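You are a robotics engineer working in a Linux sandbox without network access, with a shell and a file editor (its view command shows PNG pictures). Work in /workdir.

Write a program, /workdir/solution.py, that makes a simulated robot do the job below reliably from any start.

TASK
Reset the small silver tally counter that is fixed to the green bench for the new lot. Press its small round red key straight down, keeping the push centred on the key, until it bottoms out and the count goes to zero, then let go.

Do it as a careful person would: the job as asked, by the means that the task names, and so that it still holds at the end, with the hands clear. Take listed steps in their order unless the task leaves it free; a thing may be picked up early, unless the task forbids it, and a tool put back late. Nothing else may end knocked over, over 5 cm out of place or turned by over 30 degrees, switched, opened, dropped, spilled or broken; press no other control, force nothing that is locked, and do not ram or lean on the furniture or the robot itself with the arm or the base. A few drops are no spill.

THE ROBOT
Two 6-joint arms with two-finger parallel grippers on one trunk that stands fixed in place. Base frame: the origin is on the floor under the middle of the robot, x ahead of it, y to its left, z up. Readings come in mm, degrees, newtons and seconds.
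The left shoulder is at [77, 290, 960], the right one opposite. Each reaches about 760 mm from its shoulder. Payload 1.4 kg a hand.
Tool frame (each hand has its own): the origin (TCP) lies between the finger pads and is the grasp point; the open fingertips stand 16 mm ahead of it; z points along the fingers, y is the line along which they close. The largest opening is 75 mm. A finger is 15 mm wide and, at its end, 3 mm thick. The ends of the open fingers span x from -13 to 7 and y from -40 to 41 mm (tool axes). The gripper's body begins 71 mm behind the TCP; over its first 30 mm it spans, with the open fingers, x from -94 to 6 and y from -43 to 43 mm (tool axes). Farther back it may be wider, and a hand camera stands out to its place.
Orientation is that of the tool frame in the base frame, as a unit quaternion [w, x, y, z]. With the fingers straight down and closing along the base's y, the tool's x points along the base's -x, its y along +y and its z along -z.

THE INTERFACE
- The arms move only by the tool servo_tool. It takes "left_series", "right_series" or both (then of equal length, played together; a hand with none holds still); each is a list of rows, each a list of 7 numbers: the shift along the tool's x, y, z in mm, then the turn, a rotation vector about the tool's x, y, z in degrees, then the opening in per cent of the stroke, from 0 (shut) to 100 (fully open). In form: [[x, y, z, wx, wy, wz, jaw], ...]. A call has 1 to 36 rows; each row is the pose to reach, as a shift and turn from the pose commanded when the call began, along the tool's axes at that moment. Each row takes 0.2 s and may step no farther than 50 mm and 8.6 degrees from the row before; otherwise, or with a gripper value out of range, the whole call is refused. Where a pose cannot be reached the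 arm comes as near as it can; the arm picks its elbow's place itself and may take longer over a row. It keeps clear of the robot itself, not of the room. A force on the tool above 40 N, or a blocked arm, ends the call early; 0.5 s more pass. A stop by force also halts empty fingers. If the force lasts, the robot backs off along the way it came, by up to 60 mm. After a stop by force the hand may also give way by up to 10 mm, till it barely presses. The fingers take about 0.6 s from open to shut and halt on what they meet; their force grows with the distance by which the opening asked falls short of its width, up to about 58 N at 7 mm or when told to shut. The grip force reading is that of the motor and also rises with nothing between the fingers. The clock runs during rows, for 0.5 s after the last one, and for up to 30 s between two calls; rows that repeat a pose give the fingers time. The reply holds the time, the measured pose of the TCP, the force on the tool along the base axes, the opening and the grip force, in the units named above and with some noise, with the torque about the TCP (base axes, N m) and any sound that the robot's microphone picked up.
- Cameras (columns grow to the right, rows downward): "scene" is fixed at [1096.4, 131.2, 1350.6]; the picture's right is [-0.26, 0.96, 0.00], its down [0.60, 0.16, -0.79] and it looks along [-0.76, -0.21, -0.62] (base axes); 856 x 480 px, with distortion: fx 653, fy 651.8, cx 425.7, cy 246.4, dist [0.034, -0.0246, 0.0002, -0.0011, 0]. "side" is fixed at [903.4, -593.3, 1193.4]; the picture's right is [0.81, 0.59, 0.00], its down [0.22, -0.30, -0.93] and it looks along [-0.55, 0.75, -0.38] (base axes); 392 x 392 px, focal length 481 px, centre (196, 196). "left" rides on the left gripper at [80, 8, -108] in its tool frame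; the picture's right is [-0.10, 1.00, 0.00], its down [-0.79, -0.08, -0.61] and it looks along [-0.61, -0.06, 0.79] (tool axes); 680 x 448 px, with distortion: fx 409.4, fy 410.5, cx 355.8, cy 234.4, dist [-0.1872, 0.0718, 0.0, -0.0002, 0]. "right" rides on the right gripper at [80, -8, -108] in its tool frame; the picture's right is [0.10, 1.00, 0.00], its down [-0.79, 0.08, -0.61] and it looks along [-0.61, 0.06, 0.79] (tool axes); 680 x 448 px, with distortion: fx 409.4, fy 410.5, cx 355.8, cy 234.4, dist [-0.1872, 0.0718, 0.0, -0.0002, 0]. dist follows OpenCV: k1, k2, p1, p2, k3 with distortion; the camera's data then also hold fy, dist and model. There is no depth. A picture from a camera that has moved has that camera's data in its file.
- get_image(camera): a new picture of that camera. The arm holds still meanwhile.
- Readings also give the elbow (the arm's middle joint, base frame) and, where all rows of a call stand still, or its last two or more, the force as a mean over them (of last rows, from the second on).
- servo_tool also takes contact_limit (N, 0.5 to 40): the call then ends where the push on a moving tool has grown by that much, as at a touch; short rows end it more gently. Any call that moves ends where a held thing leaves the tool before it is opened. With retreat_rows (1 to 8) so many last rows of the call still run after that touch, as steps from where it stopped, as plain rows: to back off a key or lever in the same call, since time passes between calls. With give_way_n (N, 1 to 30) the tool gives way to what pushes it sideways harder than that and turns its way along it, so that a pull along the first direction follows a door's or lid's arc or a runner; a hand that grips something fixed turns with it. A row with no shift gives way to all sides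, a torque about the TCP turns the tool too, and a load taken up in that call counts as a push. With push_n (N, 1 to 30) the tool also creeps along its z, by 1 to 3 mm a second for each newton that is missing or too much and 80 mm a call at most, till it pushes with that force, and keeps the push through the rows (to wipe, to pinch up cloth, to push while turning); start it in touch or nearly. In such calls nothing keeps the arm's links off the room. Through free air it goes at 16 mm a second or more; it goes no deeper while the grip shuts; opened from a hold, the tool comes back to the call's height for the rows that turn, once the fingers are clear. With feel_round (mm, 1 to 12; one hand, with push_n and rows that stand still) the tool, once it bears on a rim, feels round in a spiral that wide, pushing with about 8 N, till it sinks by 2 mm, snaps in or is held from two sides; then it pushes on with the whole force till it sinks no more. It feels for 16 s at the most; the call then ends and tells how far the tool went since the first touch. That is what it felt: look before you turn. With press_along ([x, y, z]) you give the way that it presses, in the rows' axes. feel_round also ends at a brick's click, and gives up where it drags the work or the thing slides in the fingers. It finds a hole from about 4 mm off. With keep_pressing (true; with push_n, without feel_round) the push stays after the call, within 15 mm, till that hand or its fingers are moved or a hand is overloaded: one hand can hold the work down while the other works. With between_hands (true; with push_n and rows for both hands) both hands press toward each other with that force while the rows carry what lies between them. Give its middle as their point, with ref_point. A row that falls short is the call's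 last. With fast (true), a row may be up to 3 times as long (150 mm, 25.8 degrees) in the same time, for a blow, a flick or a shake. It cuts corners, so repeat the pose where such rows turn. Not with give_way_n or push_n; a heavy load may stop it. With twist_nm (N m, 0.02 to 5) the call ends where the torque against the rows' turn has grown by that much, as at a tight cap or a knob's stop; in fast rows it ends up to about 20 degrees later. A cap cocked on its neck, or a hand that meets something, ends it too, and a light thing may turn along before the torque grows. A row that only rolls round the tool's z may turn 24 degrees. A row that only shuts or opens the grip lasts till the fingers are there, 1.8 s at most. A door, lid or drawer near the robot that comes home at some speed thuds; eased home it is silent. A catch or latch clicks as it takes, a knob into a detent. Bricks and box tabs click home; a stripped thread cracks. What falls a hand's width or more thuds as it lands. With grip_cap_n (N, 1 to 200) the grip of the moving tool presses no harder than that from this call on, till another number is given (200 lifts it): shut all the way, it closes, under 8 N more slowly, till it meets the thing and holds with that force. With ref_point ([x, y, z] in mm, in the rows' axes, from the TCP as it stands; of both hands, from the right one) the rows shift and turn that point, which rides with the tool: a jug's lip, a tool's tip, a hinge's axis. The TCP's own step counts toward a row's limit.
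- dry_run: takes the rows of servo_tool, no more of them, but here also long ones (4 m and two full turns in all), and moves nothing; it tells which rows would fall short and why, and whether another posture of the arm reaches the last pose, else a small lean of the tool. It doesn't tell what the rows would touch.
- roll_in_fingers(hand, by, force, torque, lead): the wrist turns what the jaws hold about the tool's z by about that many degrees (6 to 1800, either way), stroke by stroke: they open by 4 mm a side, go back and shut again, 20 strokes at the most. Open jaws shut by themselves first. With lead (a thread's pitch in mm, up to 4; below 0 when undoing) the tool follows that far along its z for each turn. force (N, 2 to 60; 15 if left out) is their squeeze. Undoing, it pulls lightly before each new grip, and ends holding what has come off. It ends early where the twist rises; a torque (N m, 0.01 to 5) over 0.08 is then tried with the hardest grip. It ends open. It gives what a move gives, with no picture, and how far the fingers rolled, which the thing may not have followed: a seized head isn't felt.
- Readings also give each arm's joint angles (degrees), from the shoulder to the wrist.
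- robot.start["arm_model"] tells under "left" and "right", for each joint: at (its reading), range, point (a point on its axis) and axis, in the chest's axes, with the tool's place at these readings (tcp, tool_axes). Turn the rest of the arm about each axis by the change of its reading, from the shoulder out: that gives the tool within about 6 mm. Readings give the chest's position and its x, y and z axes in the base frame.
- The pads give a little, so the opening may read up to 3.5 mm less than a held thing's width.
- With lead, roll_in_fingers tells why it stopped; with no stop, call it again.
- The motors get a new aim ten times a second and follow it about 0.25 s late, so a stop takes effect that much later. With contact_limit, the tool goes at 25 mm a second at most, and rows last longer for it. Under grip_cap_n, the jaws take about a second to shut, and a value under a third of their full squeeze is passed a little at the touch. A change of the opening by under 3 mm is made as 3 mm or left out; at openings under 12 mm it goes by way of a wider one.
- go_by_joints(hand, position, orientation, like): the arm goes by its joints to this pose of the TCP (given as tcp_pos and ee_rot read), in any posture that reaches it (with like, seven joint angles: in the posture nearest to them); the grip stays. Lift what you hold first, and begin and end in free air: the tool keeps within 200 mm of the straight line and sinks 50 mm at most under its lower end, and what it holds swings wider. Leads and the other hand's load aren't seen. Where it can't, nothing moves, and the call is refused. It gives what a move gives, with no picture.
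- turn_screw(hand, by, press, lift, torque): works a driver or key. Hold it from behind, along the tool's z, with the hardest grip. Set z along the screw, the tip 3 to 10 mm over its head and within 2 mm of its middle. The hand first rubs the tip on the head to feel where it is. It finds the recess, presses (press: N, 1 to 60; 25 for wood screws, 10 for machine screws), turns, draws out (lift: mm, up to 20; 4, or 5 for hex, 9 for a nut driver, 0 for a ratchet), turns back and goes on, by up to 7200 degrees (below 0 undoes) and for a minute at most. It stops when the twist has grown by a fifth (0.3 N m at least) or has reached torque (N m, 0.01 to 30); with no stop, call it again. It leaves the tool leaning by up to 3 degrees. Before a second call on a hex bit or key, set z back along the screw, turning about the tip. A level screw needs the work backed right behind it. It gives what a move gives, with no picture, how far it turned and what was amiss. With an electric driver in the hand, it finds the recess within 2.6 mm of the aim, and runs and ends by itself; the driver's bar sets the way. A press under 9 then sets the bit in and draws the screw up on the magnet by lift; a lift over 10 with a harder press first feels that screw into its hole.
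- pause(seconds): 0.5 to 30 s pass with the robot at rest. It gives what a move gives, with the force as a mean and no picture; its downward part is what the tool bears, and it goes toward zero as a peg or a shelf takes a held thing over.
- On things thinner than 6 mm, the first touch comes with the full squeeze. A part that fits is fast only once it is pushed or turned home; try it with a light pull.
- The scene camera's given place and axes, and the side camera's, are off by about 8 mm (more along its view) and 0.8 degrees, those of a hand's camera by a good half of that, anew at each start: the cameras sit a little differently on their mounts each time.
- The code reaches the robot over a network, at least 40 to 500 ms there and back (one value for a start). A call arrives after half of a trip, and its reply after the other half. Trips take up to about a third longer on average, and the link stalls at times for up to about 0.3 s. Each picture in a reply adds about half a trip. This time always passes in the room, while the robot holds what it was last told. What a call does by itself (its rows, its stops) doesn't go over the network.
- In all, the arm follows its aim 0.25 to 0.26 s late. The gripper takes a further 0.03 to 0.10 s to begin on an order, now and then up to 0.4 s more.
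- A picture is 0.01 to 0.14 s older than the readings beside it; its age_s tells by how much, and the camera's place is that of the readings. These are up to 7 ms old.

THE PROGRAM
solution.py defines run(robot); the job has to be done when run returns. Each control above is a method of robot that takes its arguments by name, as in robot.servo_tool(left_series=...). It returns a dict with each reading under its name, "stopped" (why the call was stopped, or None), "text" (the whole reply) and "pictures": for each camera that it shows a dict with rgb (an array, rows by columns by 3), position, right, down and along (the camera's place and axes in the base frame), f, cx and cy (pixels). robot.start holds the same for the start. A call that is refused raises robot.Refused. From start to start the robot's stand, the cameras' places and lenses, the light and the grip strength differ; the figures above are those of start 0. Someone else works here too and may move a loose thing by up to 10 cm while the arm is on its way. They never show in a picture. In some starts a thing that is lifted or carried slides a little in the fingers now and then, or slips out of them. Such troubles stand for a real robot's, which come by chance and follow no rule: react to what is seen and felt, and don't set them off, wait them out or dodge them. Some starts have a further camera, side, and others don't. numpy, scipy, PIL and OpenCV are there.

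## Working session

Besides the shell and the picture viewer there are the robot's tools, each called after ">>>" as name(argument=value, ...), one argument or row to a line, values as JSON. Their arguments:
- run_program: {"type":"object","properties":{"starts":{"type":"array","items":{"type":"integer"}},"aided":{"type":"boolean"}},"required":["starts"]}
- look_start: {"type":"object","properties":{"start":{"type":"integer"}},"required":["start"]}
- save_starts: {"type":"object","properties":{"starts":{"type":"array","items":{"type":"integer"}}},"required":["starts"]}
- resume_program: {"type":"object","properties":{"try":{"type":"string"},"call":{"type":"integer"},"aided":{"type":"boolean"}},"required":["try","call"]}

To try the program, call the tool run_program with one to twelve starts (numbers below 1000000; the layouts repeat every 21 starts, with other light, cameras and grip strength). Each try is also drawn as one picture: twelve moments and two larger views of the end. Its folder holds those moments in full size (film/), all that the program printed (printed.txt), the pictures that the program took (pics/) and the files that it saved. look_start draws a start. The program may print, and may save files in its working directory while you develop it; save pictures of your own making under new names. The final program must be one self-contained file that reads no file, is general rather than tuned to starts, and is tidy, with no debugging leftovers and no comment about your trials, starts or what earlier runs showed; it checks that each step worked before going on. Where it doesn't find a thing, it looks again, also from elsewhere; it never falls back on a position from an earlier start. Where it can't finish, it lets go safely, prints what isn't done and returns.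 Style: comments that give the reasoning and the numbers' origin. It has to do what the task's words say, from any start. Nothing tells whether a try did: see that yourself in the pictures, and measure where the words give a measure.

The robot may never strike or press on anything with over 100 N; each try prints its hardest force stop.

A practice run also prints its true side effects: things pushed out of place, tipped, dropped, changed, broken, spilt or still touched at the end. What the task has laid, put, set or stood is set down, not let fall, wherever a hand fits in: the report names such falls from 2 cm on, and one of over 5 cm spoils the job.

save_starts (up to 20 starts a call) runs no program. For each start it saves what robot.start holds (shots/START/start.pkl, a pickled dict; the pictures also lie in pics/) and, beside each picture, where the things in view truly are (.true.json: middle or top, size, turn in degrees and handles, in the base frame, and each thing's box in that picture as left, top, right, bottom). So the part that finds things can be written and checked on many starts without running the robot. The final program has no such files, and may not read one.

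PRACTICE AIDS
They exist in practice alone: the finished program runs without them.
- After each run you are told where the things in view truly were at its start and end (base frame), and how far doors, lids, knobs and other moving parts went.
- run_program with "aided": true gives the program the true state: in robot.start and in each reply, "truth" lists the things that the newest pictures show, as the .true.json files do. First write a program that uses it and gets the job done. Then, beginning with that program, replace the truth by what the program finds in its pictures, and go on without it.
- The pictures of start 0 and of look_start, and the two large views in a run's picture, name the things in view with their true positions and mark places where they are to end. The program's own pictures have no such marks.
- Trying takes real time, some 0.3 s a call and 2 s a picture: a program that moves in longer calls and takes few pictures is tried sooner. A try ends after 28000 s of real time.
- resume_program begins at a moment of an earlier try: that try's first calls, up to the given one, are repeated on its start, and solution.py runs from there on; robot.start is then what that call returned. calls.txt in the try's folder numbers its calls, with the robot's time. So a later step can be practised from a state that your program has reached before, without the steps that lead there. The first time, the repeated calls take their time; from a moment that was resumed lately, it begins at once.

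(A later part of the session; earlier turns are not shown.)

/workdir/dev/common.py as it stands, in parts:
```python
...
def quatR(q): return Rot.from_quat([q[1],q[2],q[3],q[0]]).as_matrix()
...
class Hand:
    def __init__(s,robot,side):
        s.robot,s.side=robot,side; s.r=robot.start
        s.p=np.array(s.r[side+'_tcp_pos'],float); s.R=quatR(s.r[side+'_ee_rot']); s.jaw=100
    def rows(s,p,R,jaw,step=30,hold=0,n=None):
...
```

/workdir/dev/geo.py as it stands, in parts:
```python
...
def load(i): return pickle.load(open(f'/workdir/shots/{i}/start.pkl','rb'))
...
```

View /workdir/dev/v2.png

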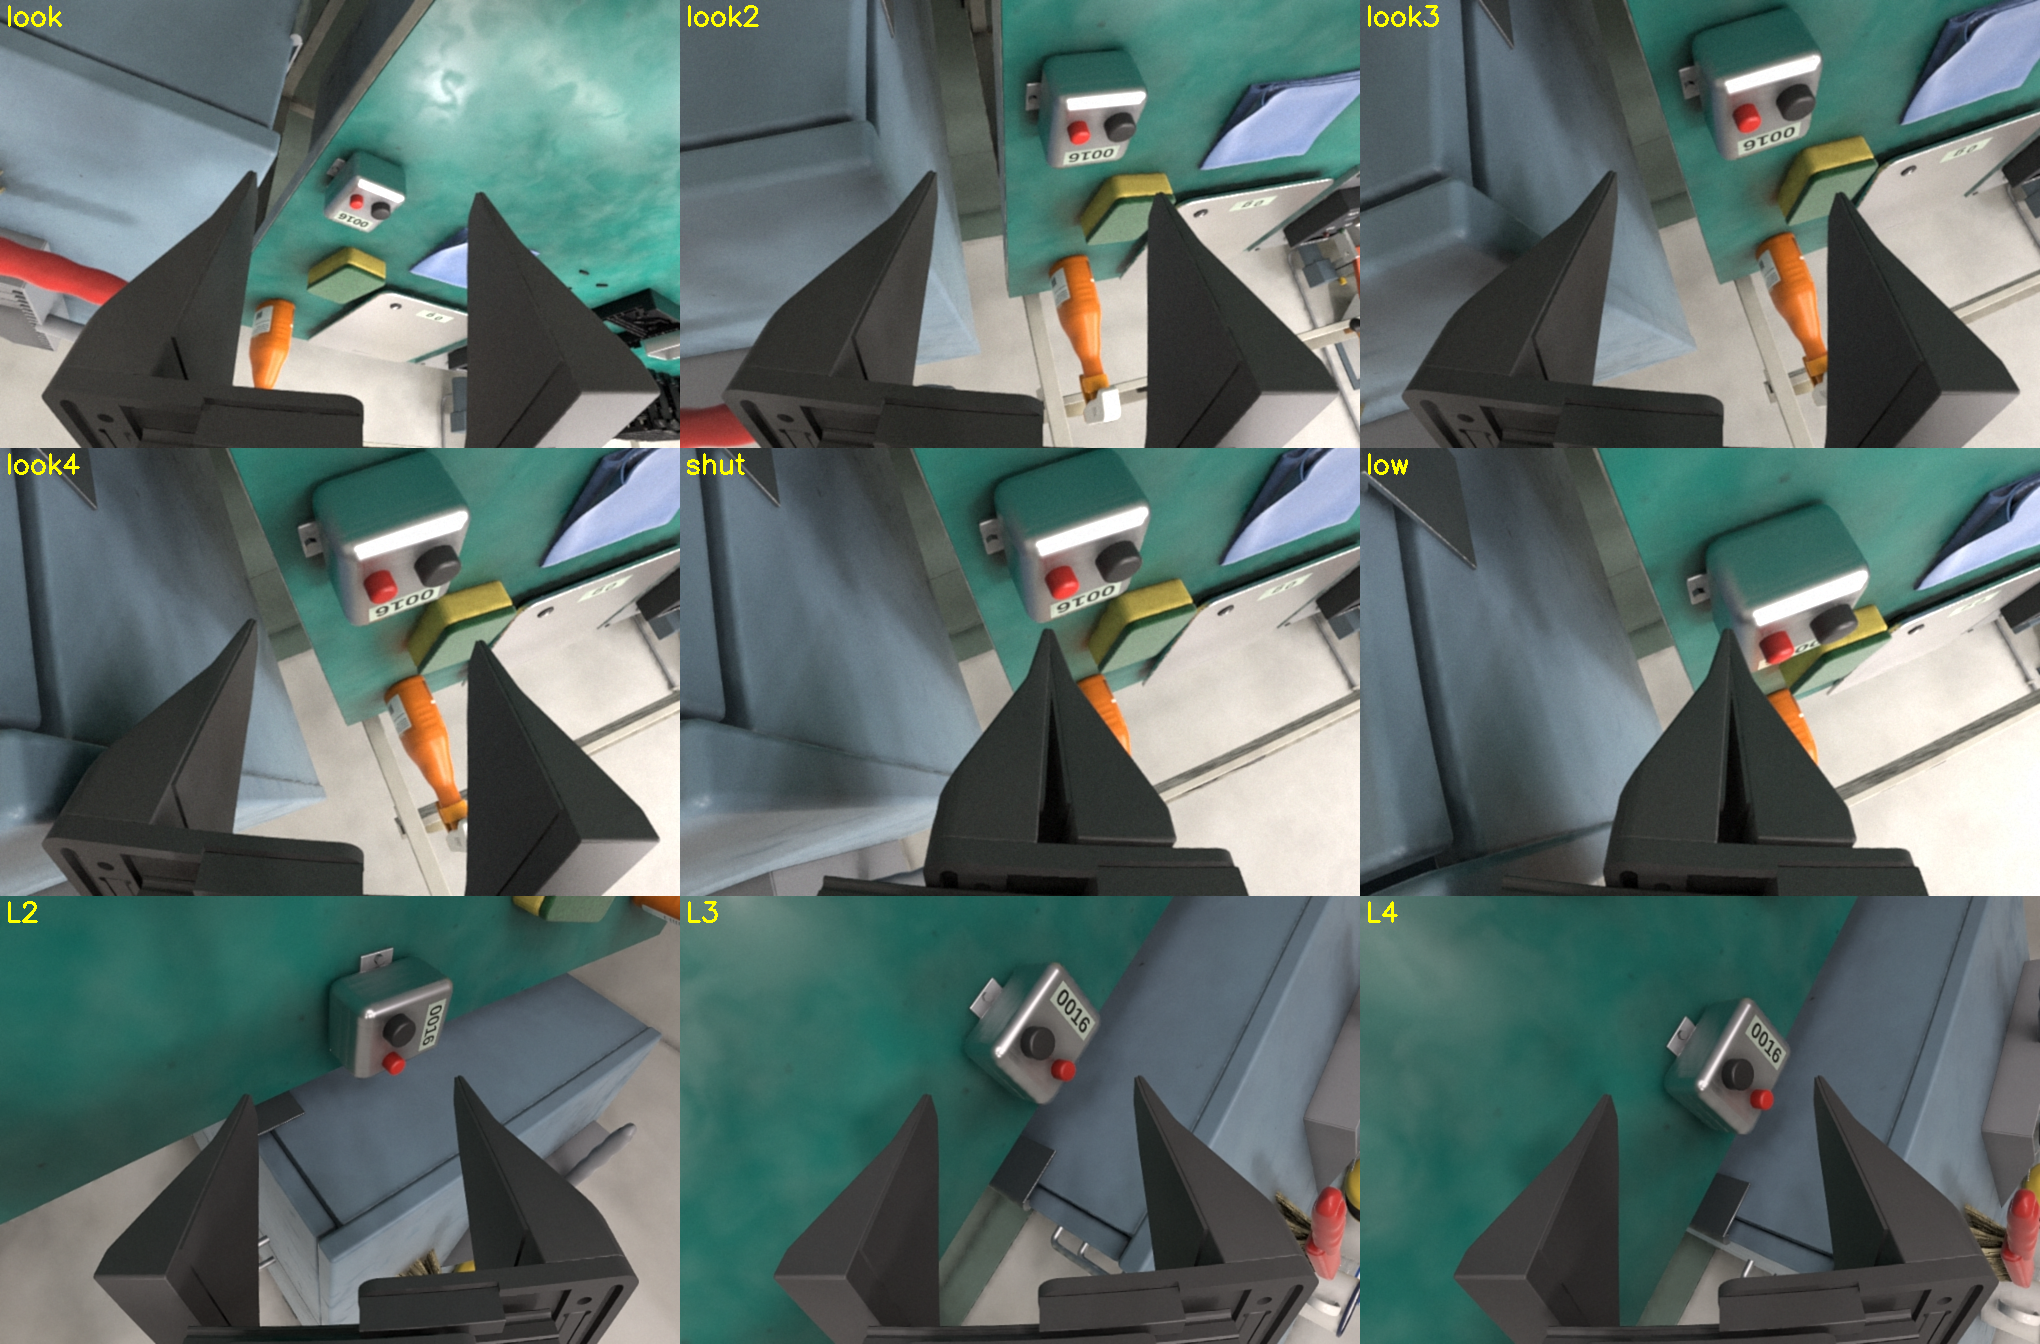

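View /workdir/dev/v5.png

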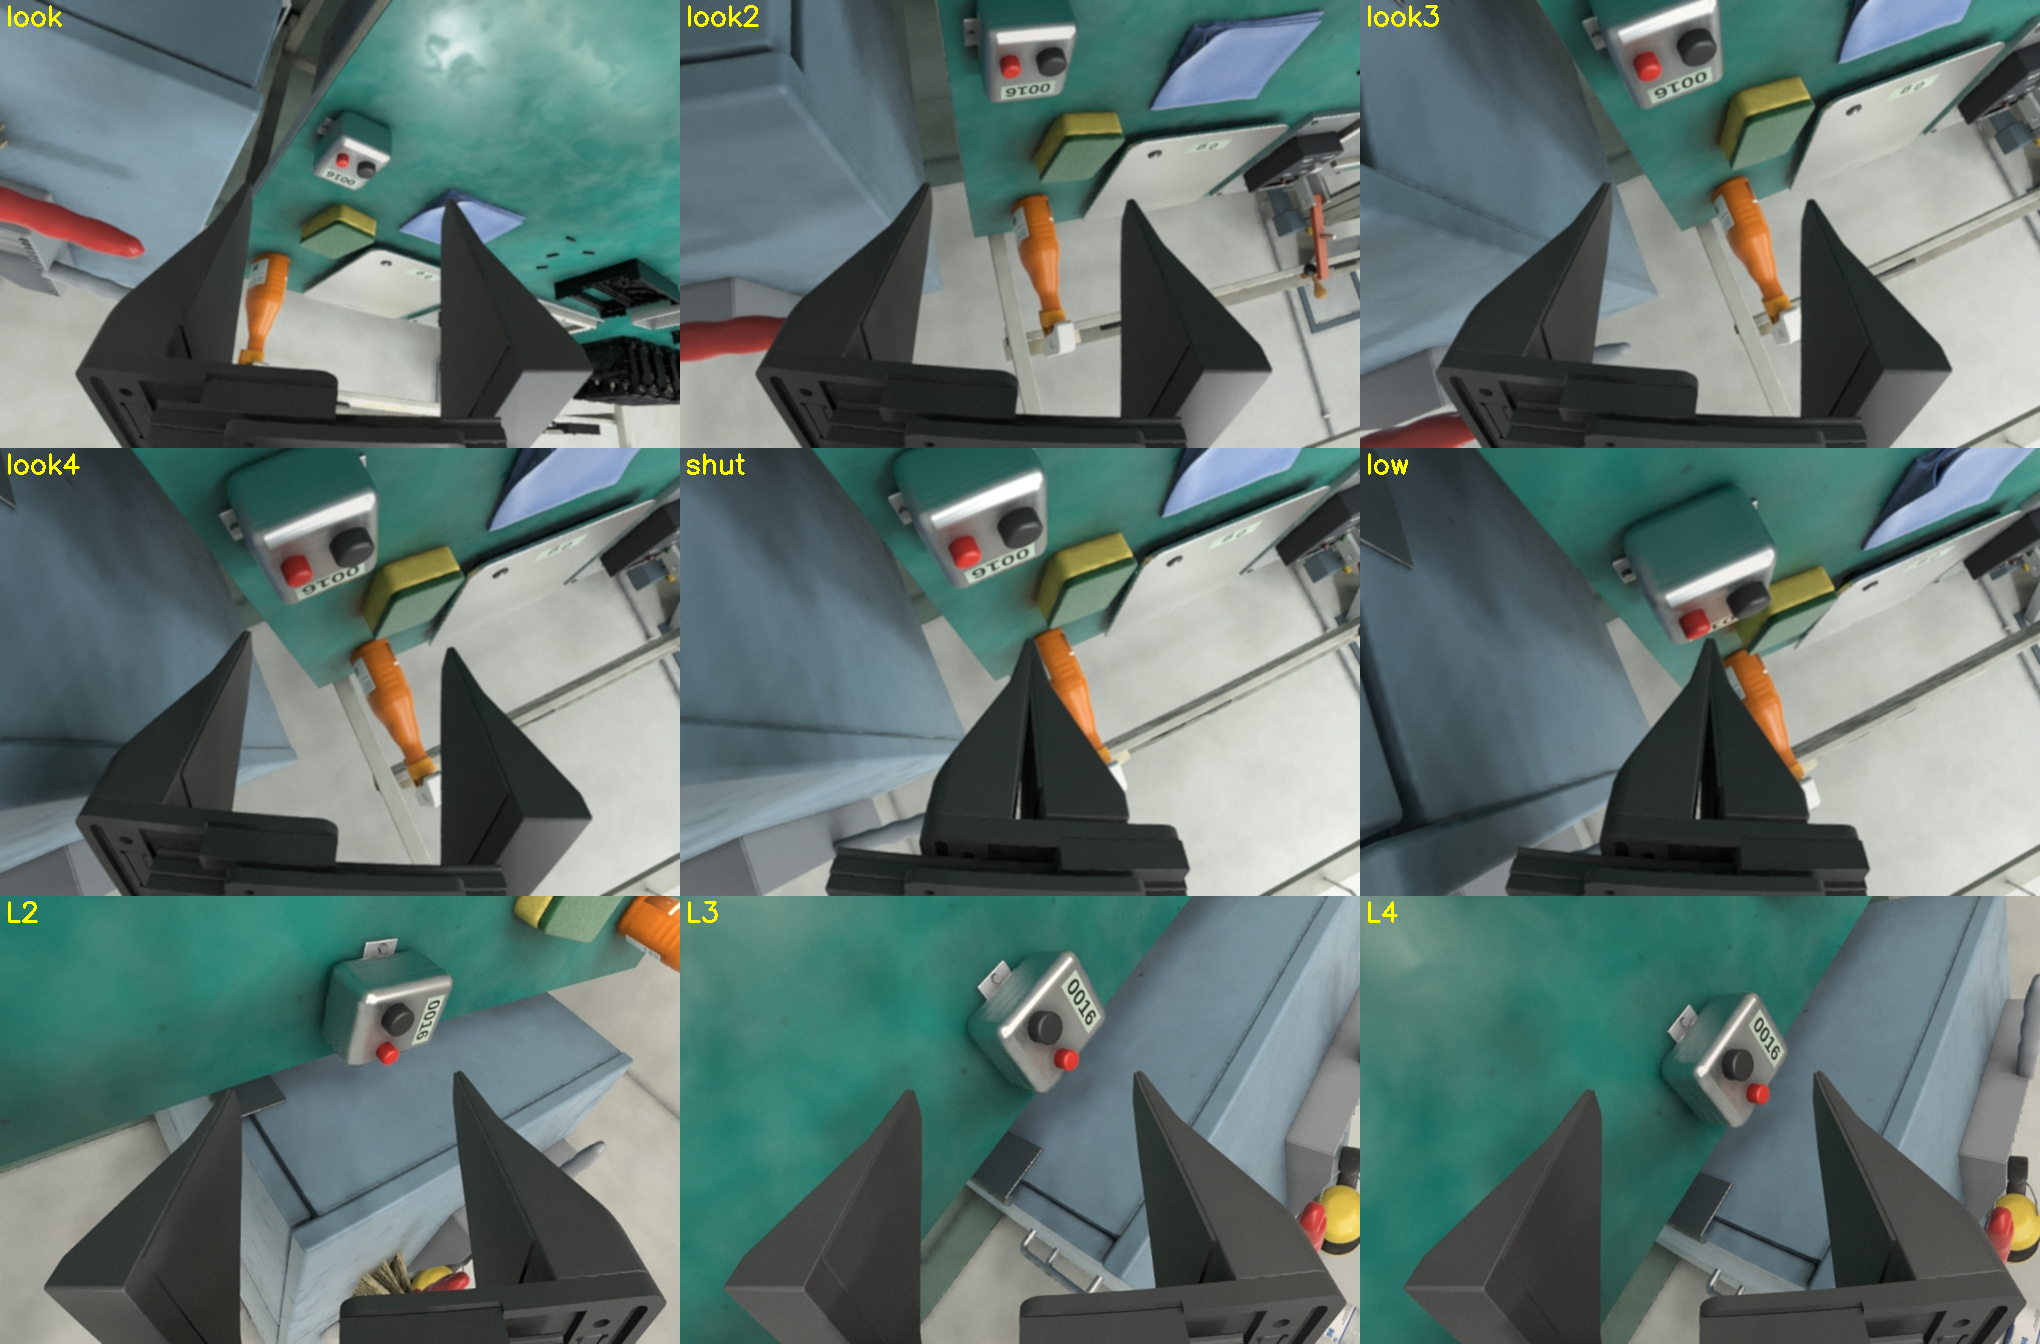

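```bash
cd /workdir; python3 - <<'E'
import pickle,numpy as np,cv2
ims=[]
def crop(im,c,h,k): 
    im=cv2.copyMakeBorder(im,100,100,100,100,0)
    return cv2.resize(im[c[1]+100-h:c[1]+100+h,c[0]+100-h:c[0]+100+h,::-1],None,fx=k,fy=k,interpolation=cv2.INTER_CUBIC)
def pic(s,tag):
    L=pickle.load(open(f'runs/006_start{s}/log.pkl','rb'))
    e=[e for e in L if e['side'] is None and e['tag']==tag][0]; return e['r']['pictures'][e['cam']]['rgb']
a=[crop(pic(2,'look3'),(410,115),65,4),crop(pic(2,'low'),(440,190),65,4),crop(pic(2,'L3'),(370,145),65,4)]
b=[crop(pic(2,'look4'),(250,195),26,10),crop(pic(2,'look4'),(482,215),26,10),crop(pic(2,'shut'),(367,202),26,10)]
cv2.imwrite('dev/z.png',np.vstack([np.hstack(a),np.hstack(b)]))
E
```

```text
(no output)
```

View /workdir/dev/z.png

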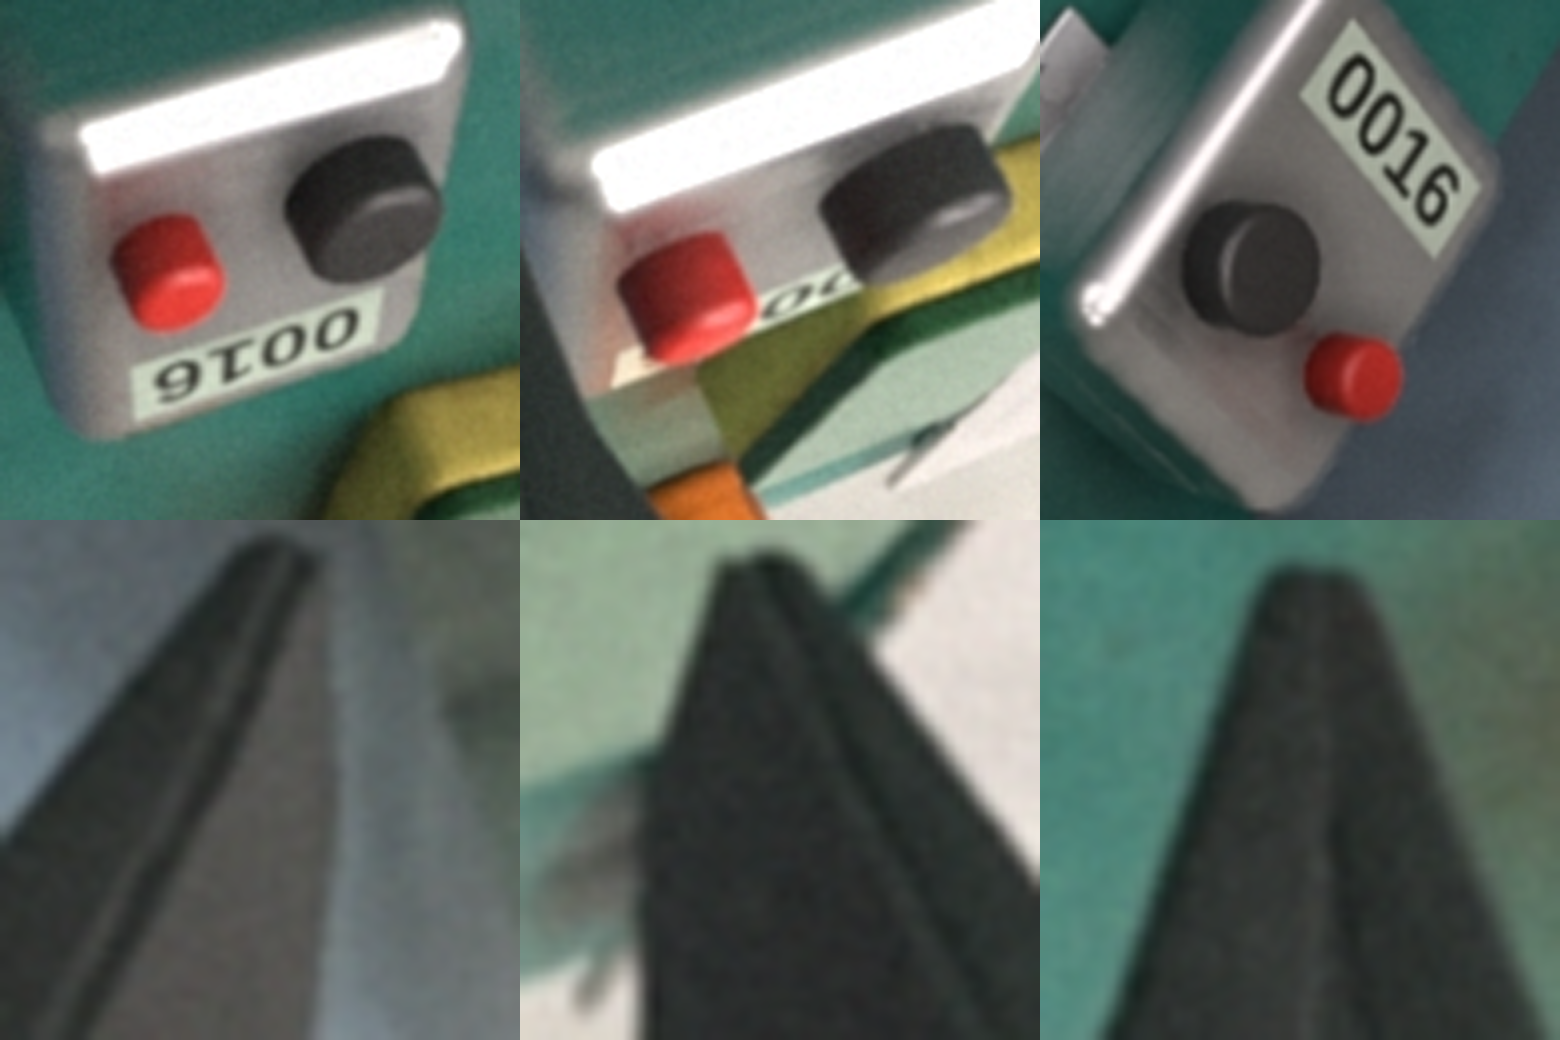

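```bash
cd /workdir; cat > dev/calib_counter.py <<'E'
import pickle,numpy as np,cv2,sys
from scipy.spatial.transform import Rotation as Rot
from scipy.optimize import least_squares
from scipy.ndimage import map_coordinates,gaussian_filter
np.set_printoptions(precision=2,suppress=True,linewidth=200)
class View:
    def __init__(s,pic):
        s.rgb=pic['rgb'].astype(np.float32)
        s.R=Rot.from_matrix(np.c_[pic['right'],pic['down'],pic['along']]).as_matrix(); s.pos=np.array(pic['position'],float)
        s.f=np.array([pic['f'],pic.get('fy',pic['f'])]);s.c=np.array([pic['cx'],pic['cy']]);s.dist=np.array(pic.get('dist',np.zeros(5)),float)
        r,g,b=np.moveaxis(s.rgb,2,0)
        s.red=gaussian_filter(r-(g+b)/2,.6); s.lum=gaussian_filter((r+g+b)/3,.6)
    def project(s,P):
        x,y=P[...,0]/P[...,2],P[...,1]/P[...,2];r2=x*x+y*y;k1,k2,p1,p2,k3=s.dist
        k=1+r2*(k1+r2*(k2+r2*k3))
        return np.stack([x*k+2*p1*x*y+p2*(r2+2*x*x),y*k+p1*(r2+2*y*y)+2*p2*x*y],-1)*s.f+s.c
    def ray(s,uv):
        K=np.array([[s.f[0],0,s.c[0]],[0,s.f[1],s.c[1]],[0,0,1]])
        n=cv2.undistortPoints(np.array([[uv]],float),K,s.dist)[0,0];v=np.r_[n,1];return v/np.linalg.norm(v)
A=np.linspace(0,2*np.pi,72,endpoint=False)
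def cyl(y,r,h,f,top=0):
    rings=[(r,-h)]+[(r-f+f*np.cos(a),top-f+f*np.sin(a)) for a in np.radians([0,30,60,90])]
    return np.vstack([np.c_[q*np.cos(A),y+q*np.sin(A),np.full(len(A),z)] for q,z in rings])
def parts(d):
    r1,r2,h,f1,f2,t2,x0,x1,y0,y1,dz=d
    return [cyl(0,r1,h,f1),cyl(25,r2,h,f2,t2),np.array([[x0,y0,-h+dz],[x1,y0,-h+dz],[x1,y1,-h+dz],[x0,y1,-h+dz]])]
def samples(v,P,R,t,step=1.5):
    uv=v.project(P@R.T+t);h=cv2.convexHull(uv.astype(np.float32),returnPoints=False)[:,0];h2=np.roll(h,-1)
    seg=uv[h2]-uv[h];ln=np.linalg.norm(seg,axis=1);cum=np.r_[0,np.cumsum(ln)]
    s=np.arange(step/2,cum[-1],step);k=np.searchsorted(cum,s)-1;w=(s-cum[k])/ln[k]
    n=np.c_[seg[k,1],-seg[k,0]]/ln[k,None];p=uv[h[k]]+w[:,None]*seg[k]
    n*=np.sign(np.sum(n*(p-uv[h].mean(0)),1))[:,None]
    return h[k],h2[k],w,p,n,uv[h]
def edges(img,p,n,L):
    s=np.arange(-L,L+.01,.25);q=p[:,None]+s[None,:,None]*n[:,None]
    pr=map_coordinates(img,[q[...,1],q[...,0]],order=1,mode='nearest')
    g=-gaussian_filter(pr,(0,2),order=(0,1),mode='nearest')*4
    k=np.argmax(g*np.exp(-.5*(s/L)**2),1);k=np.clip(k,1,len(s)-2);i=np.arange(len(p))
    for _ in range(3): k=np.clip(k+(g[i,k+1]>g[i,k])-1*(g[i,k-1]>g[i,k]),1,len(s)-2)
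    a,b,c=g[i,k-1],g[i,k],g[i,k+1];off=np.clip(.5*(a-c)/np.minimum(a-2*b+c,-1e-6),-1,1)
    return p+(s[k]+off*.25)[:,None]*n,b
def match(v,d,R,t,L):
    out=[];hulls=[]
    for j,(P,img) in enumerate(zip(parts(d),(v.red,-v.lum,v.lum))):
        i0,i1,w,p,n,hull=samples(v,P,R,t)
        e,g=edges(img,p,n,L);ok=g>3
        for H in hulls[:2] if j==2 else []:
            ok&=np.array([cv2.pointPolygonTest(H.astype(np.float32),tuple(map(float,x)),True)<-3 for x in p])
        if j==2: ok&=np.min(np.linalg.norm(p[:,None]-hull[None],axis=2),1)>2.5
        hulls.append(hull)
        out.append((i0[ok],i1[ok],w[ok,None],e[ok],n[ok],np.minimum(g[ok]/15,1)))
    return out
def resid(v,Ps,m,x):
    R=Rot.from_rotvec(x[:3]).as_matrix();r=[]
    for j,(P,(i0,i1,w,e,n,wt)) in enumerate(zip(Ps,m)):
        Q=P[i0]*(1-w)+P[i1]*w
        r.append(wt*(np.sum((v.project(Q@R.T+x[3:6])-e)*n,1)+x[6+j]))
    return np.concatenate(r+[x[6:9]*3])
def init(v,key):
    R=v.R.T;t=R@(key-v.pos);uv=v.project(t)
    r,g,b=np.moveaxis(v.rgb,2,0);m=((r-g>50)&(g-b<.3*(r-g))&(r>1.5*g)).astype(np.uint8)
    n,lab,st,ce=cv2.connectedComponentsWithStats(m)
    k=min([k for k in range(1,n) if st[k,4]>40],key=lambda k:np.linalg.norm(ce[k]-uv))
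    t=v.ray(ce[k])*np.linalg.norm(t)+R@[0,0,4]
    return np.r_[Rot.from_matrix(R).as_rotvec(),t,0,0,0]
def fit(v,d,x):
    for L in (6,6,4,3,2,2):
        m=match(v,d,Rot.from_rotvec(x[:3]).as_matrix(),x[3:6],L);Ps=parts(d)
        x=least_squares(lambda x:resid(v,Ps,m,x),x,loss='cauchy',f_scale=L/6,x_scale=[.01]*3+[1]*6).x
    return x
if __name__=='__main__':
    V=[]
    for s in (2,5):
        for e in pickle.load(open(f'runs/006_start{s}/log.pkl','rb')):
            if e['side'] is None: V.append((f"{s}{e['tag']}",View(e['r']['pictures'][e['cam']])))
    d=np.array([5.5,9,8,1.2,1.2,0,26,41,-5,33,0]);key=np.array([687,-34,828.])
    X=[fit(v,d,init(v,key)) for _,v in V]
    for it in range(4):
        M=[match(v,d,Rot.from_rotvec(x[:3]).as_matrix(),x[3:6],3 if it<2 else 2) for (_,v),x in zip(V,X)]
        def f(z):
            Ps=parts(z[:11]);return np.concatenate([resid(v,Ps,m,z[11+9*i:20+9*i]) for i,((_,v),m) in enumerate(zip(V,M))]+[z[10:11]*5])
        z=least_squares(f,np.r_[d,np.ravel(X)],loss='cauchy',f_scale=.4,x_scale='jac',max_nfev=12).x
        d=z[:11];X=[fit(v,d,x) for (_,v),x in zip(V,z[11:].reshape(-1,9))];print(d,flush=True)
    ims=[]
    for (name,v),x in zip(V,X):
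        R=Rot.from_rotvec(x[:3]).as_matrix();m=match(v,d,R,x[3:6],2);r=resid(v,parts(d),m,x)
        print(name,'key',v.pos+v.R@x[3:6]-key,'rot',Rot.from_matrix(v.R@R).as_rotvec(degrees=True),'bias',x[6:],'med',np.median(abs(r)).round(2),'range',np.linalg.norm(x[3:6]).round(1))
        c=v.project(R@[12,12,-5]+x[3:6]);k=300/(70*v.f[0]/x[5])
        im=cv2.warpAffine(v.rgb[:,:,::-1].astype(np.uint8),np.array([[k,0,150-k*c[0]],[0,k,150-k*c[1]]]),(300,300),flags=cv2.INTER_CUBIC)
        for P in parts(d):
            for p in samples(v,P,R,x[3:6])[3]: cv2.circle(im,tuple(np.round((p-c)*k+150).astype(int)),0,(0,255,255),-1)
        ims.append(im)
    cv2.imwrite('dev/z.png',np.vstack([np.hstack(ims[k:k+5]) for k in range(0,20,5)]))
E
time python3 dev/calib_counter.py
```

```text
[ 5.43  8.83  8.19  0.33  1.3   0.24 25.96 41.14 -5.03 32.79 -0.02]
[ 5.44  8.8   8.23  0.18  1.31  0.31 25.91 41.2  -4.88 32.57 -0.04]
[ 5.68  8.87  8.68  0.88  1.59  0.06 25.64 40.64 -4.55 32.02 -0.55]
[ 5.71  8.85  8.84  1.37  1.35 -0.33 25.15 39.71 -4.52 31.78 -0.82]
2look key [22.25 22.45 26.19] rot [ 3.46 -6.98 -0.71] bias [-0.16 -0.    0.94] med 0.09 range 368.7
2look2 key [20.12 27.37 33.5 ] rot [ 3.69 -7.43 -0.33] bias [-0.09  0.05  0.54] med 0.12 range 238.7
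2look3 key [17.11 26.72 33.41] rot [ 3.97 -7.02  0.02] bias [-0.02  0.03  0.24] med 0.13 range 197.5
2look4 key [ 8.95 22.17 31.62] rot [ 4.09 -7.05 -0.21] bias [-0.04  0.02  0.17] med 0.13 range 165.0
2shut key [ 8.94 22.59 31.12] rot [ 4.1 -7.1  0. ] bias [0.05 0.03 0.2 ] med 0.13 range 166.3
2low key [13.74 19.04 27.59] rot [ 3.27 -9.71 21.31] bias [ 0.77  0.51 -0.03] med 0.28 range 173.5
2L1 key [ 5.76 -0.83 -1.91] rot [-1.69  0.21  1.8 ] bias [-0.04  0.01  0.24] med 0.09 range 338.2
2L2 key [ 4.51 -5.27 -1.19] rot [-2.6  -0.28  0.95] bias [0.02 0.15 0.  ] med 0.08 range 251.0
2L3 key [-2.15  6.26  9.55] rot [ 2.25 -4.55  3.45] bias [-0.74 -1.09 -0.6 ] med 0.14 range 219.4
2L4 key [ 5.67 -3.64 -1.89] rot [-3.47 -0.13  0.89] bias [ 0.11  0.23 -0.02] med 0.07 range 245.3
5look key [ 30.3    7.36 -26.02] rot [ 8.64 -8.31  5.19] bias [-0.08  0.02 -1.08] med 0.21 range 401.8
5look2 key [14.25 -1.45 -7.99] rot [ 2.64  0.09 -1.05] bias [-0.06 -0.05  0.52] med 0.1 range 253.9
5look3 key [12.06 -3.75 -5.57] rot [ 2.67  0.52 -0.88] bias [ 0.   -0.03  0.19] med 0.08 range 202.1
5look4 key [15.64 -3.72 -2.66] rot [ 2.69  0.11 -0.83] bias [-0.04 -0.07  0.26] med 0.11 range 173.8
5shut key [14.87 -3.64 -2.82] rot [ 2.62  0.24 -0.63] bias [-0.03 -0.09  0.24] med 0.09 range 174.7
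5low key [17.93 -4.63 -2.71] rot [ 1.82 -2.56 19.01] bias [-0.11 -0.76 -0.02] med 0.21 range 174.2
5L1 key [-9.67 -0.19  0.66] rot [ 0.97 -0.44 -3.77] bias [-0.04 -0.04  0.27] med 0.1 range 331.7
5L2 key [-2.35  0.14 -3.53] rot [ 0.37 -0.58 -4.62] bias [0.02 0.11 0.04] med 0.1 range 249.6
5L3 key [ 0.22  2.25 -2.71] rot [ 0.04  0.92 -4.86] bias [ 0.08  0.25 -0.08] med 0.09 range 233.4
5L4 key [ 0.44  2.86 -4.96] rot [ 0.8   0.61 -4.46] bias [ 0.07  0.24 -0.03] med 0.08 range 244.6
real	0m31.941s
user	0m37.714s
sys	0m0.437s
```

View /workdir/dev/z.png

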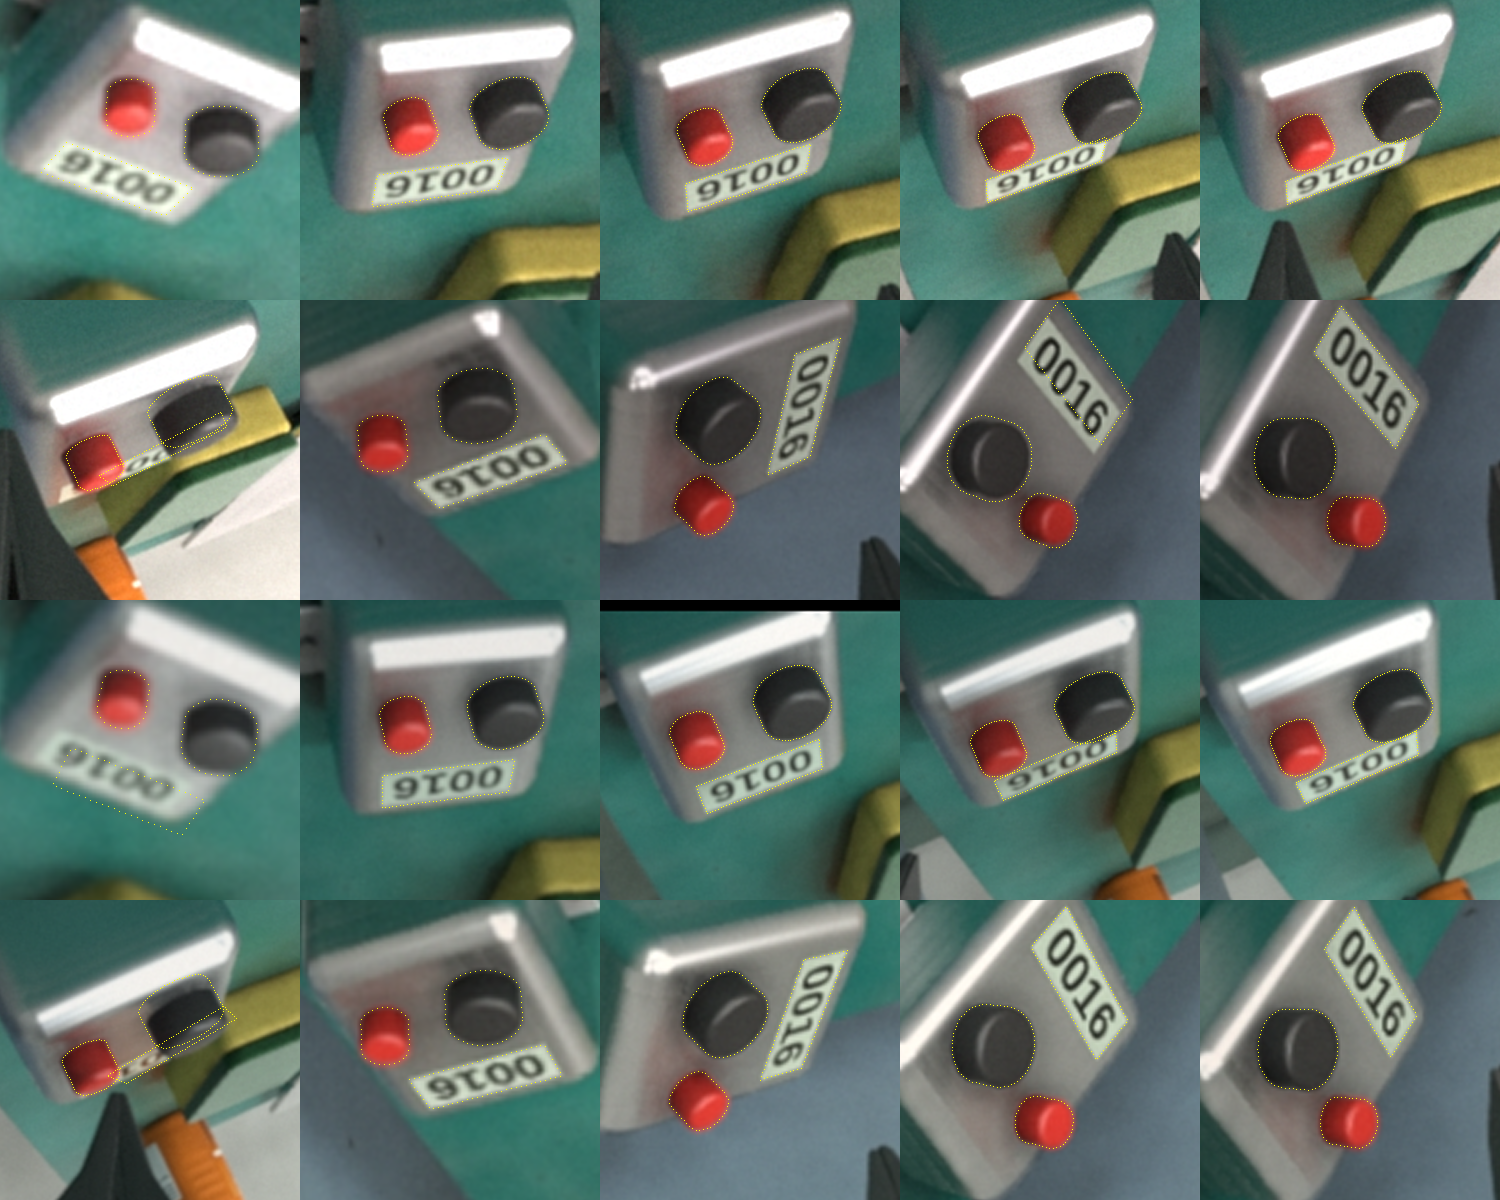

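```bash
cd /workdir; cat > dev/calib2.py <<'E'
import sys;sys.path.insert(0,'/workdir/dev')
from calib_counter import *
V=[]
for s in (2,5):
    for e in pickle.load(open(f'runs/006_start{s}/log.pkl','rb')):
        if e['side'] is None and f"{s}{e['tag']}" not in ('2low','5low','2L3','5look','2look'): V.append((f"{s}{e['tag']}",View(e['r']['pictures'][e['cam']])))
d=np.array([5.7,8.85,8.8,1.3,1.3,0,25,39.7,-4.5,31.8,0]);key=np.array([687,-34,828.])
X=[fit(v,d,init(v,key)) for _,v in V]
for it in range(6):
    M=[match(v,d,Rot.from_rotvec(x[:3]).as_matrix(),x[3:6],2) for (_,v),x in zip(V,X)]
    def f(z):
        Ps=parts(z[:11]);return np.concatenate([resid(v,Ps,m,z[11+9*i:20+9*i]) for i,((_,v),m) in enumerate(zip(V,M))]+[z[10:11]*5])
    z=least_squares(f,np.r_[d,np.ravel(X)],loss='soft_l1',f_scale=.3,x_scale='jac',max_nfev=25).x
    d=z[:11];X=list(z[11:].reshape(-1,9));print(d,flush=True)
for (name,v),x in zip(V,X):
    R=Rot.from_rotvec(x[:3]).as_matrix();m=match(v,d,R,x[3:6],2);r=resid(v,parts(d),m,x)
    print(name,'key',v.pos+v.R@x[3:6]-key,'rot',Rot.from_matrix(v.R@R).as_rotvec(degrees=True),'bias',x[6:],'med',np.median(abs(r)).round(2),'range',np.linalg.norm(x[3:6]).round(1))
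E
time python3 dev/calib2.py
```

```text
[ 5.69  8.84  8.79  1.29  1.45 -0.24 24.44 38.93 -4.39 31.85 -0.48]
[ 5.69  8.84  8.8   1.31  1.44 -0.26 24.46 38.95 -4.37 31.87 -0.5 ]
[ 5.69  8.84  8.8   1.3   1.44 -0.26 24.46 38.95 -4.37 31.87 -0.51]
[ 5.69  8.84  8.8   1.3   1.44 -0.26 24.46 38.95 -4.37 31.87 -0.51]
[ 5.69  8.84  8.8   1.3   1.44 -0.26 24.46 38.95 -4.37 31.87 -0.51]
[ 5.69  8.84  8.8   1.3   1.44 -0.26 24.46 38.95 -4.37 31.87 -0.51]
2look2 key [19.32 27.13 33.88] rot [ 3.39 -7.61 -0.88] bias [-0.11  0.02  0.48] med 0.12 range 237.7
2look3 key [16.66 26.64 33.58] rot [ 3.73 -7.21 -0.47] bias [-0.03  0.03  0.21] med 0.12 range 197.0
2look4 key [ 8.55 22.11 31.73] rot [ 3.89 -7.05 -0.66] bias [-0.05  0.02  0.15] med 0.13 range 164.6
2shut key [ 8.5  22.51 31.25] rot [ 3.9  -7.11 -0.45] bias [0.04 0.02 0.17] med 0.13 range 165.9
2L1 key [ 5.38 -0.67 -1.66] rot [-1.52 -0.09  2.04] bias [-0.05 -0.01  0.2 ] med 0.1 range 337.7
2L2 key [ 3.54 -4.09 -0.31] rot [-2.23 -0.41  1.37] bias [-0.02  0.06 -0.05] med 0.09 range 249.3
2L4 key [ 4.83 -2.25 -0.49] rot [-2.91 -0.51  1.29] bias [ 0.03  0.09 -0.12] med 0.07 range 243.1
5look2 key [13.74 -1.52 -7.66] rot [ 2.38 -0.23 -1.48] bias [-0.07 -0.06  0.47] med 0.09 range 253.3
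5look3 key [11.9  -3.73 -5.51] rot [ 2.48  0.27 -1.18] bias [ 0.02 -0.02  0.14] med 0.07 range 201.9
5look4 key [15.51 -3.71 -2.64] rot [ 2.56  0.06 -1.12] bias [-0.02 -0.04  0.21] med 0.11 range 173.7
5shut key [14.78 -3.63 -2.82] rot [ 2.48  0.16 -0.91] bias [-0.01 -0.06  0.2 ] med 0.1 range 174.6
5L1 key [-9.89 -0.09  0.78] rot [ 1.12 -0.78 -3.63] bias [-0.04 -0.05  0.23] med 0.11 range 331.4
5L2 key [-3.19  1.11 -2.75] rot [ 0.68 -0.74 -4.23] bias [-0.03  0.04 -0.01] med 0.1 range 248.1
5L3 key [-0.4   3.3  -1.44] rot [ 0.57  0.43 -4.48] bias [ 0.02  0.1  -0.19] med 0.08 range 231.7
5L4 key [-0.32  4.03 -3.73] rot [ 1.3   0.23 -4.06] bias [ 0.    0.11 -0.12] med 0.09 range 242.8
real	0m9.587s
user	0m11.285s
sys	0m0.143s
```

```bash
cd /workdir; cat > dev/calib_finger.py <<'E'
import sys;sys.path.insert(0,'/workdir/dev')
from calib_counter import *
from common import quatR
def model(d,op):
    x0,a,b,w,gap,c=d
    segs=[]
    for sg in (-1,1):
        y=op/2+gap
        segs.append(([x0+a*1.5,sg*(y+w+b*1.5),14.5],[x0+a*16,sg*(y+w+b*16),0],14,sg))
        segs.append(([x0,sg*(y+.2),16],[x0,sg*(y+w-.5),16],3,sg))
        if op>30: segs.append(([x0-1.5,sg*y,16-1.5*c],[x0-6.5,sg*y,16-6.5*c],6,sg))
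    P=[];T=[];I=[]
    for p,q,n,sg in segs:
        p,q=np.array(p),np.array(q);P+=list(np.linspace(p,q,n));T+=[(q-p)/np.linalg.norm(q-p)]*n;I+=[[x0-1,sg*(op/2+1.8),10]]*n
    return np.array(P),np.array(T),np.array(I)
def shot(r,side):
    v=View(r['pictures'][side]);Rt=quatR(r[side+'_ee_rot']);p=np.array(r[side+'_tcp_pos'])
    sg=1 if side=='right' else -1
    v.Rc=Rot.from_matrix(np.c_[[.1*sg,1,0],[-.79,.08*sg,-.61],[-.61,.06*sg,.79]]).as_matrix() # cam->tool
    v.Rc2=Rt.T@v.R; v.tc2=Rt.T@(v.pos-p)
    v.tc=np.array([80,-8.*sg,-108]);v.op=r[side+'_grip_width'];return v
def pn(v,d,x):
    P,T,I=model(d,v.op);R=Rot.from_rotvec(x[3:6]).as_matrix()@v.Rc.T
    f=lambda Q:v.project((Q-v.tc)@R.T+x[:3])
    p=f(P);t=f(P+.1*T)-p;n=np.c_[t[:,1],-t[:,0]];n/=np.linalg.norm(n,axis=1)[:,None]
    n*=np.sign(np.sum(n*(p-f(I)),1))[:,None];return p,n
def search(vs,d):
    g=np.stack(np.meshgrid(np.arange(-12,12.1,.75),np.arange(-12,12.1,.75),np.arange(-24,24.1,1.5),indexing='ij'),-1).reshape(-1,3);sc=0
    for v in vs:
        lg=np.log(v.lum+15);gx=gaussian_filter(lg,1.5,order=(0,1));gy=gaussian_filter(lg,1.5,order=(1,0))
        P,_,_=model(d,v.op);_,n=pn(v,d,np.zeros(6));uv=np.round(v.project(((P-v.tc)@v.Rc)[None]+g[:,None])).astype(int)
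        sc=sc+np.clip(gx[uv[...,1],uv[...,0]]*n[:,0]+gy[uv[...,1],uv[...,0]]*n[:,1],-.08,.08).sum(1)
    return np.r_[g[np.argmax(sc)],0,0,0,0]
def mt(vs,d,x,L):
    M=[]
    for v in vs:
        p,n=pn(v,d,x);e,g=edges(-v.lum,p,n,L);M.append((e,n,np.clip(g/10,0,1)))
    return M
def rs(vs,d,x,M): return np.concatenate([w*(np.sum((pn(v,d,x)[0]-e)*n,1)+x[6]) for v,(e,n,w) in zip(vs,M)]+[x[3:6]*np.array([100,100,30]),x[6:7]*2])
if __name__=='__main__':
    G=[]
    for run in sys.argv[1:]:
        L=pickle.load(open(f'runs/{run}/log.pkl','rb'))
        for side in ('right','left'):
            vs=[shot(e['r'],side) for e in L if e['side'] is None and e['cam']==side][:7]
            if vs: G.append((run+side,vs));print(side,[v.op for v in vs],vs[0].tc2,vs[-1].tc2,vs[0].Rc2.T.round(4).tolist())
    d=np.array([3.5,.15,.25,1.6,0,0]);X=[search(vs,d) for _,vs in G]
    for L in (4,4,3,2,2,2):
        Ms=[mt(vs,d,x,L) for (_,vs),x in zip(G,X)]
        f=lambda z:np.concatenate([rs(vs,z[:6],z[6+7*i:13+7*i],M) for i,((_,vs),M) in enumerate(zip(G,Ms))]+[[z[0]-3.5]])
        z=least_squares(f,np.r_[d,np.ravel(X)],loss='soft_l1',f_scale=.3,x_scale='jac',max_nfev=10).x;d=z[:6];X=z[6:].reshape(-1,7);print(d)
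    rows=[]
    for (name,vs),x,M in zip(G,X,Ms):
        print(name,x[:3],np.degrees(x[3:6]),x[6].round(2),np.median(abs(rs(vs,d,x,M))).round(2))
        ims=[]
        for v,sl in ((vs[1],0),(vs[1],1),(vs[-1],0)):
            p,n=pn(v,d,x);c=(p[:len(p)//2] if sl==0 else p[len(p)//2:]).mean(0);k=6
            im=cv2.warpAffine(v.rgb[:,:,::-1].astype(np.uint8),np.array([[k,0,120-k*c[0]],[0,k,120-k*c[1]]]),(240,240),flags=cv2.INTER_CUBIC)
            for q in p: cv2.circle(im,tuple(np.round((q-c)*k+120).astype(int)),1,(0,255,255),-1)
            ims.append(im)
        rows.append(np.hstack(ims))
    cv2.imwrite('dev/z.png',np.vstack([np.hstack(rows[k:k+2]) for k in range(0,len(rows)-1,2)]))
E
time python3 dev/calib_finger.py 006_start2 006_start5 005_start1
```

```text
Traceback (most recent call last):
  File "/workdir/dev/calib_finger.py", line 45, in <module>
    vs=[shot(e['r'],side) for e in L if e['side'] is None and e['cam']==side][:7]
        ~~~~^^^^^^^^^^^^^
  File "/workdir/dev/calib_finger.py", line 17, in shot
    v=View(r['pictures'][side]);Rt=quatR(r[side+'_ee_rot']);p=np.array(r[side+'_tcp_pos'])
                                         ~^^^^^^^^^^^^^^^^
KeyError: 'right_ee_rot'

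real	0m0.528s
user	0m0.505s
sys	0m0.129s
```

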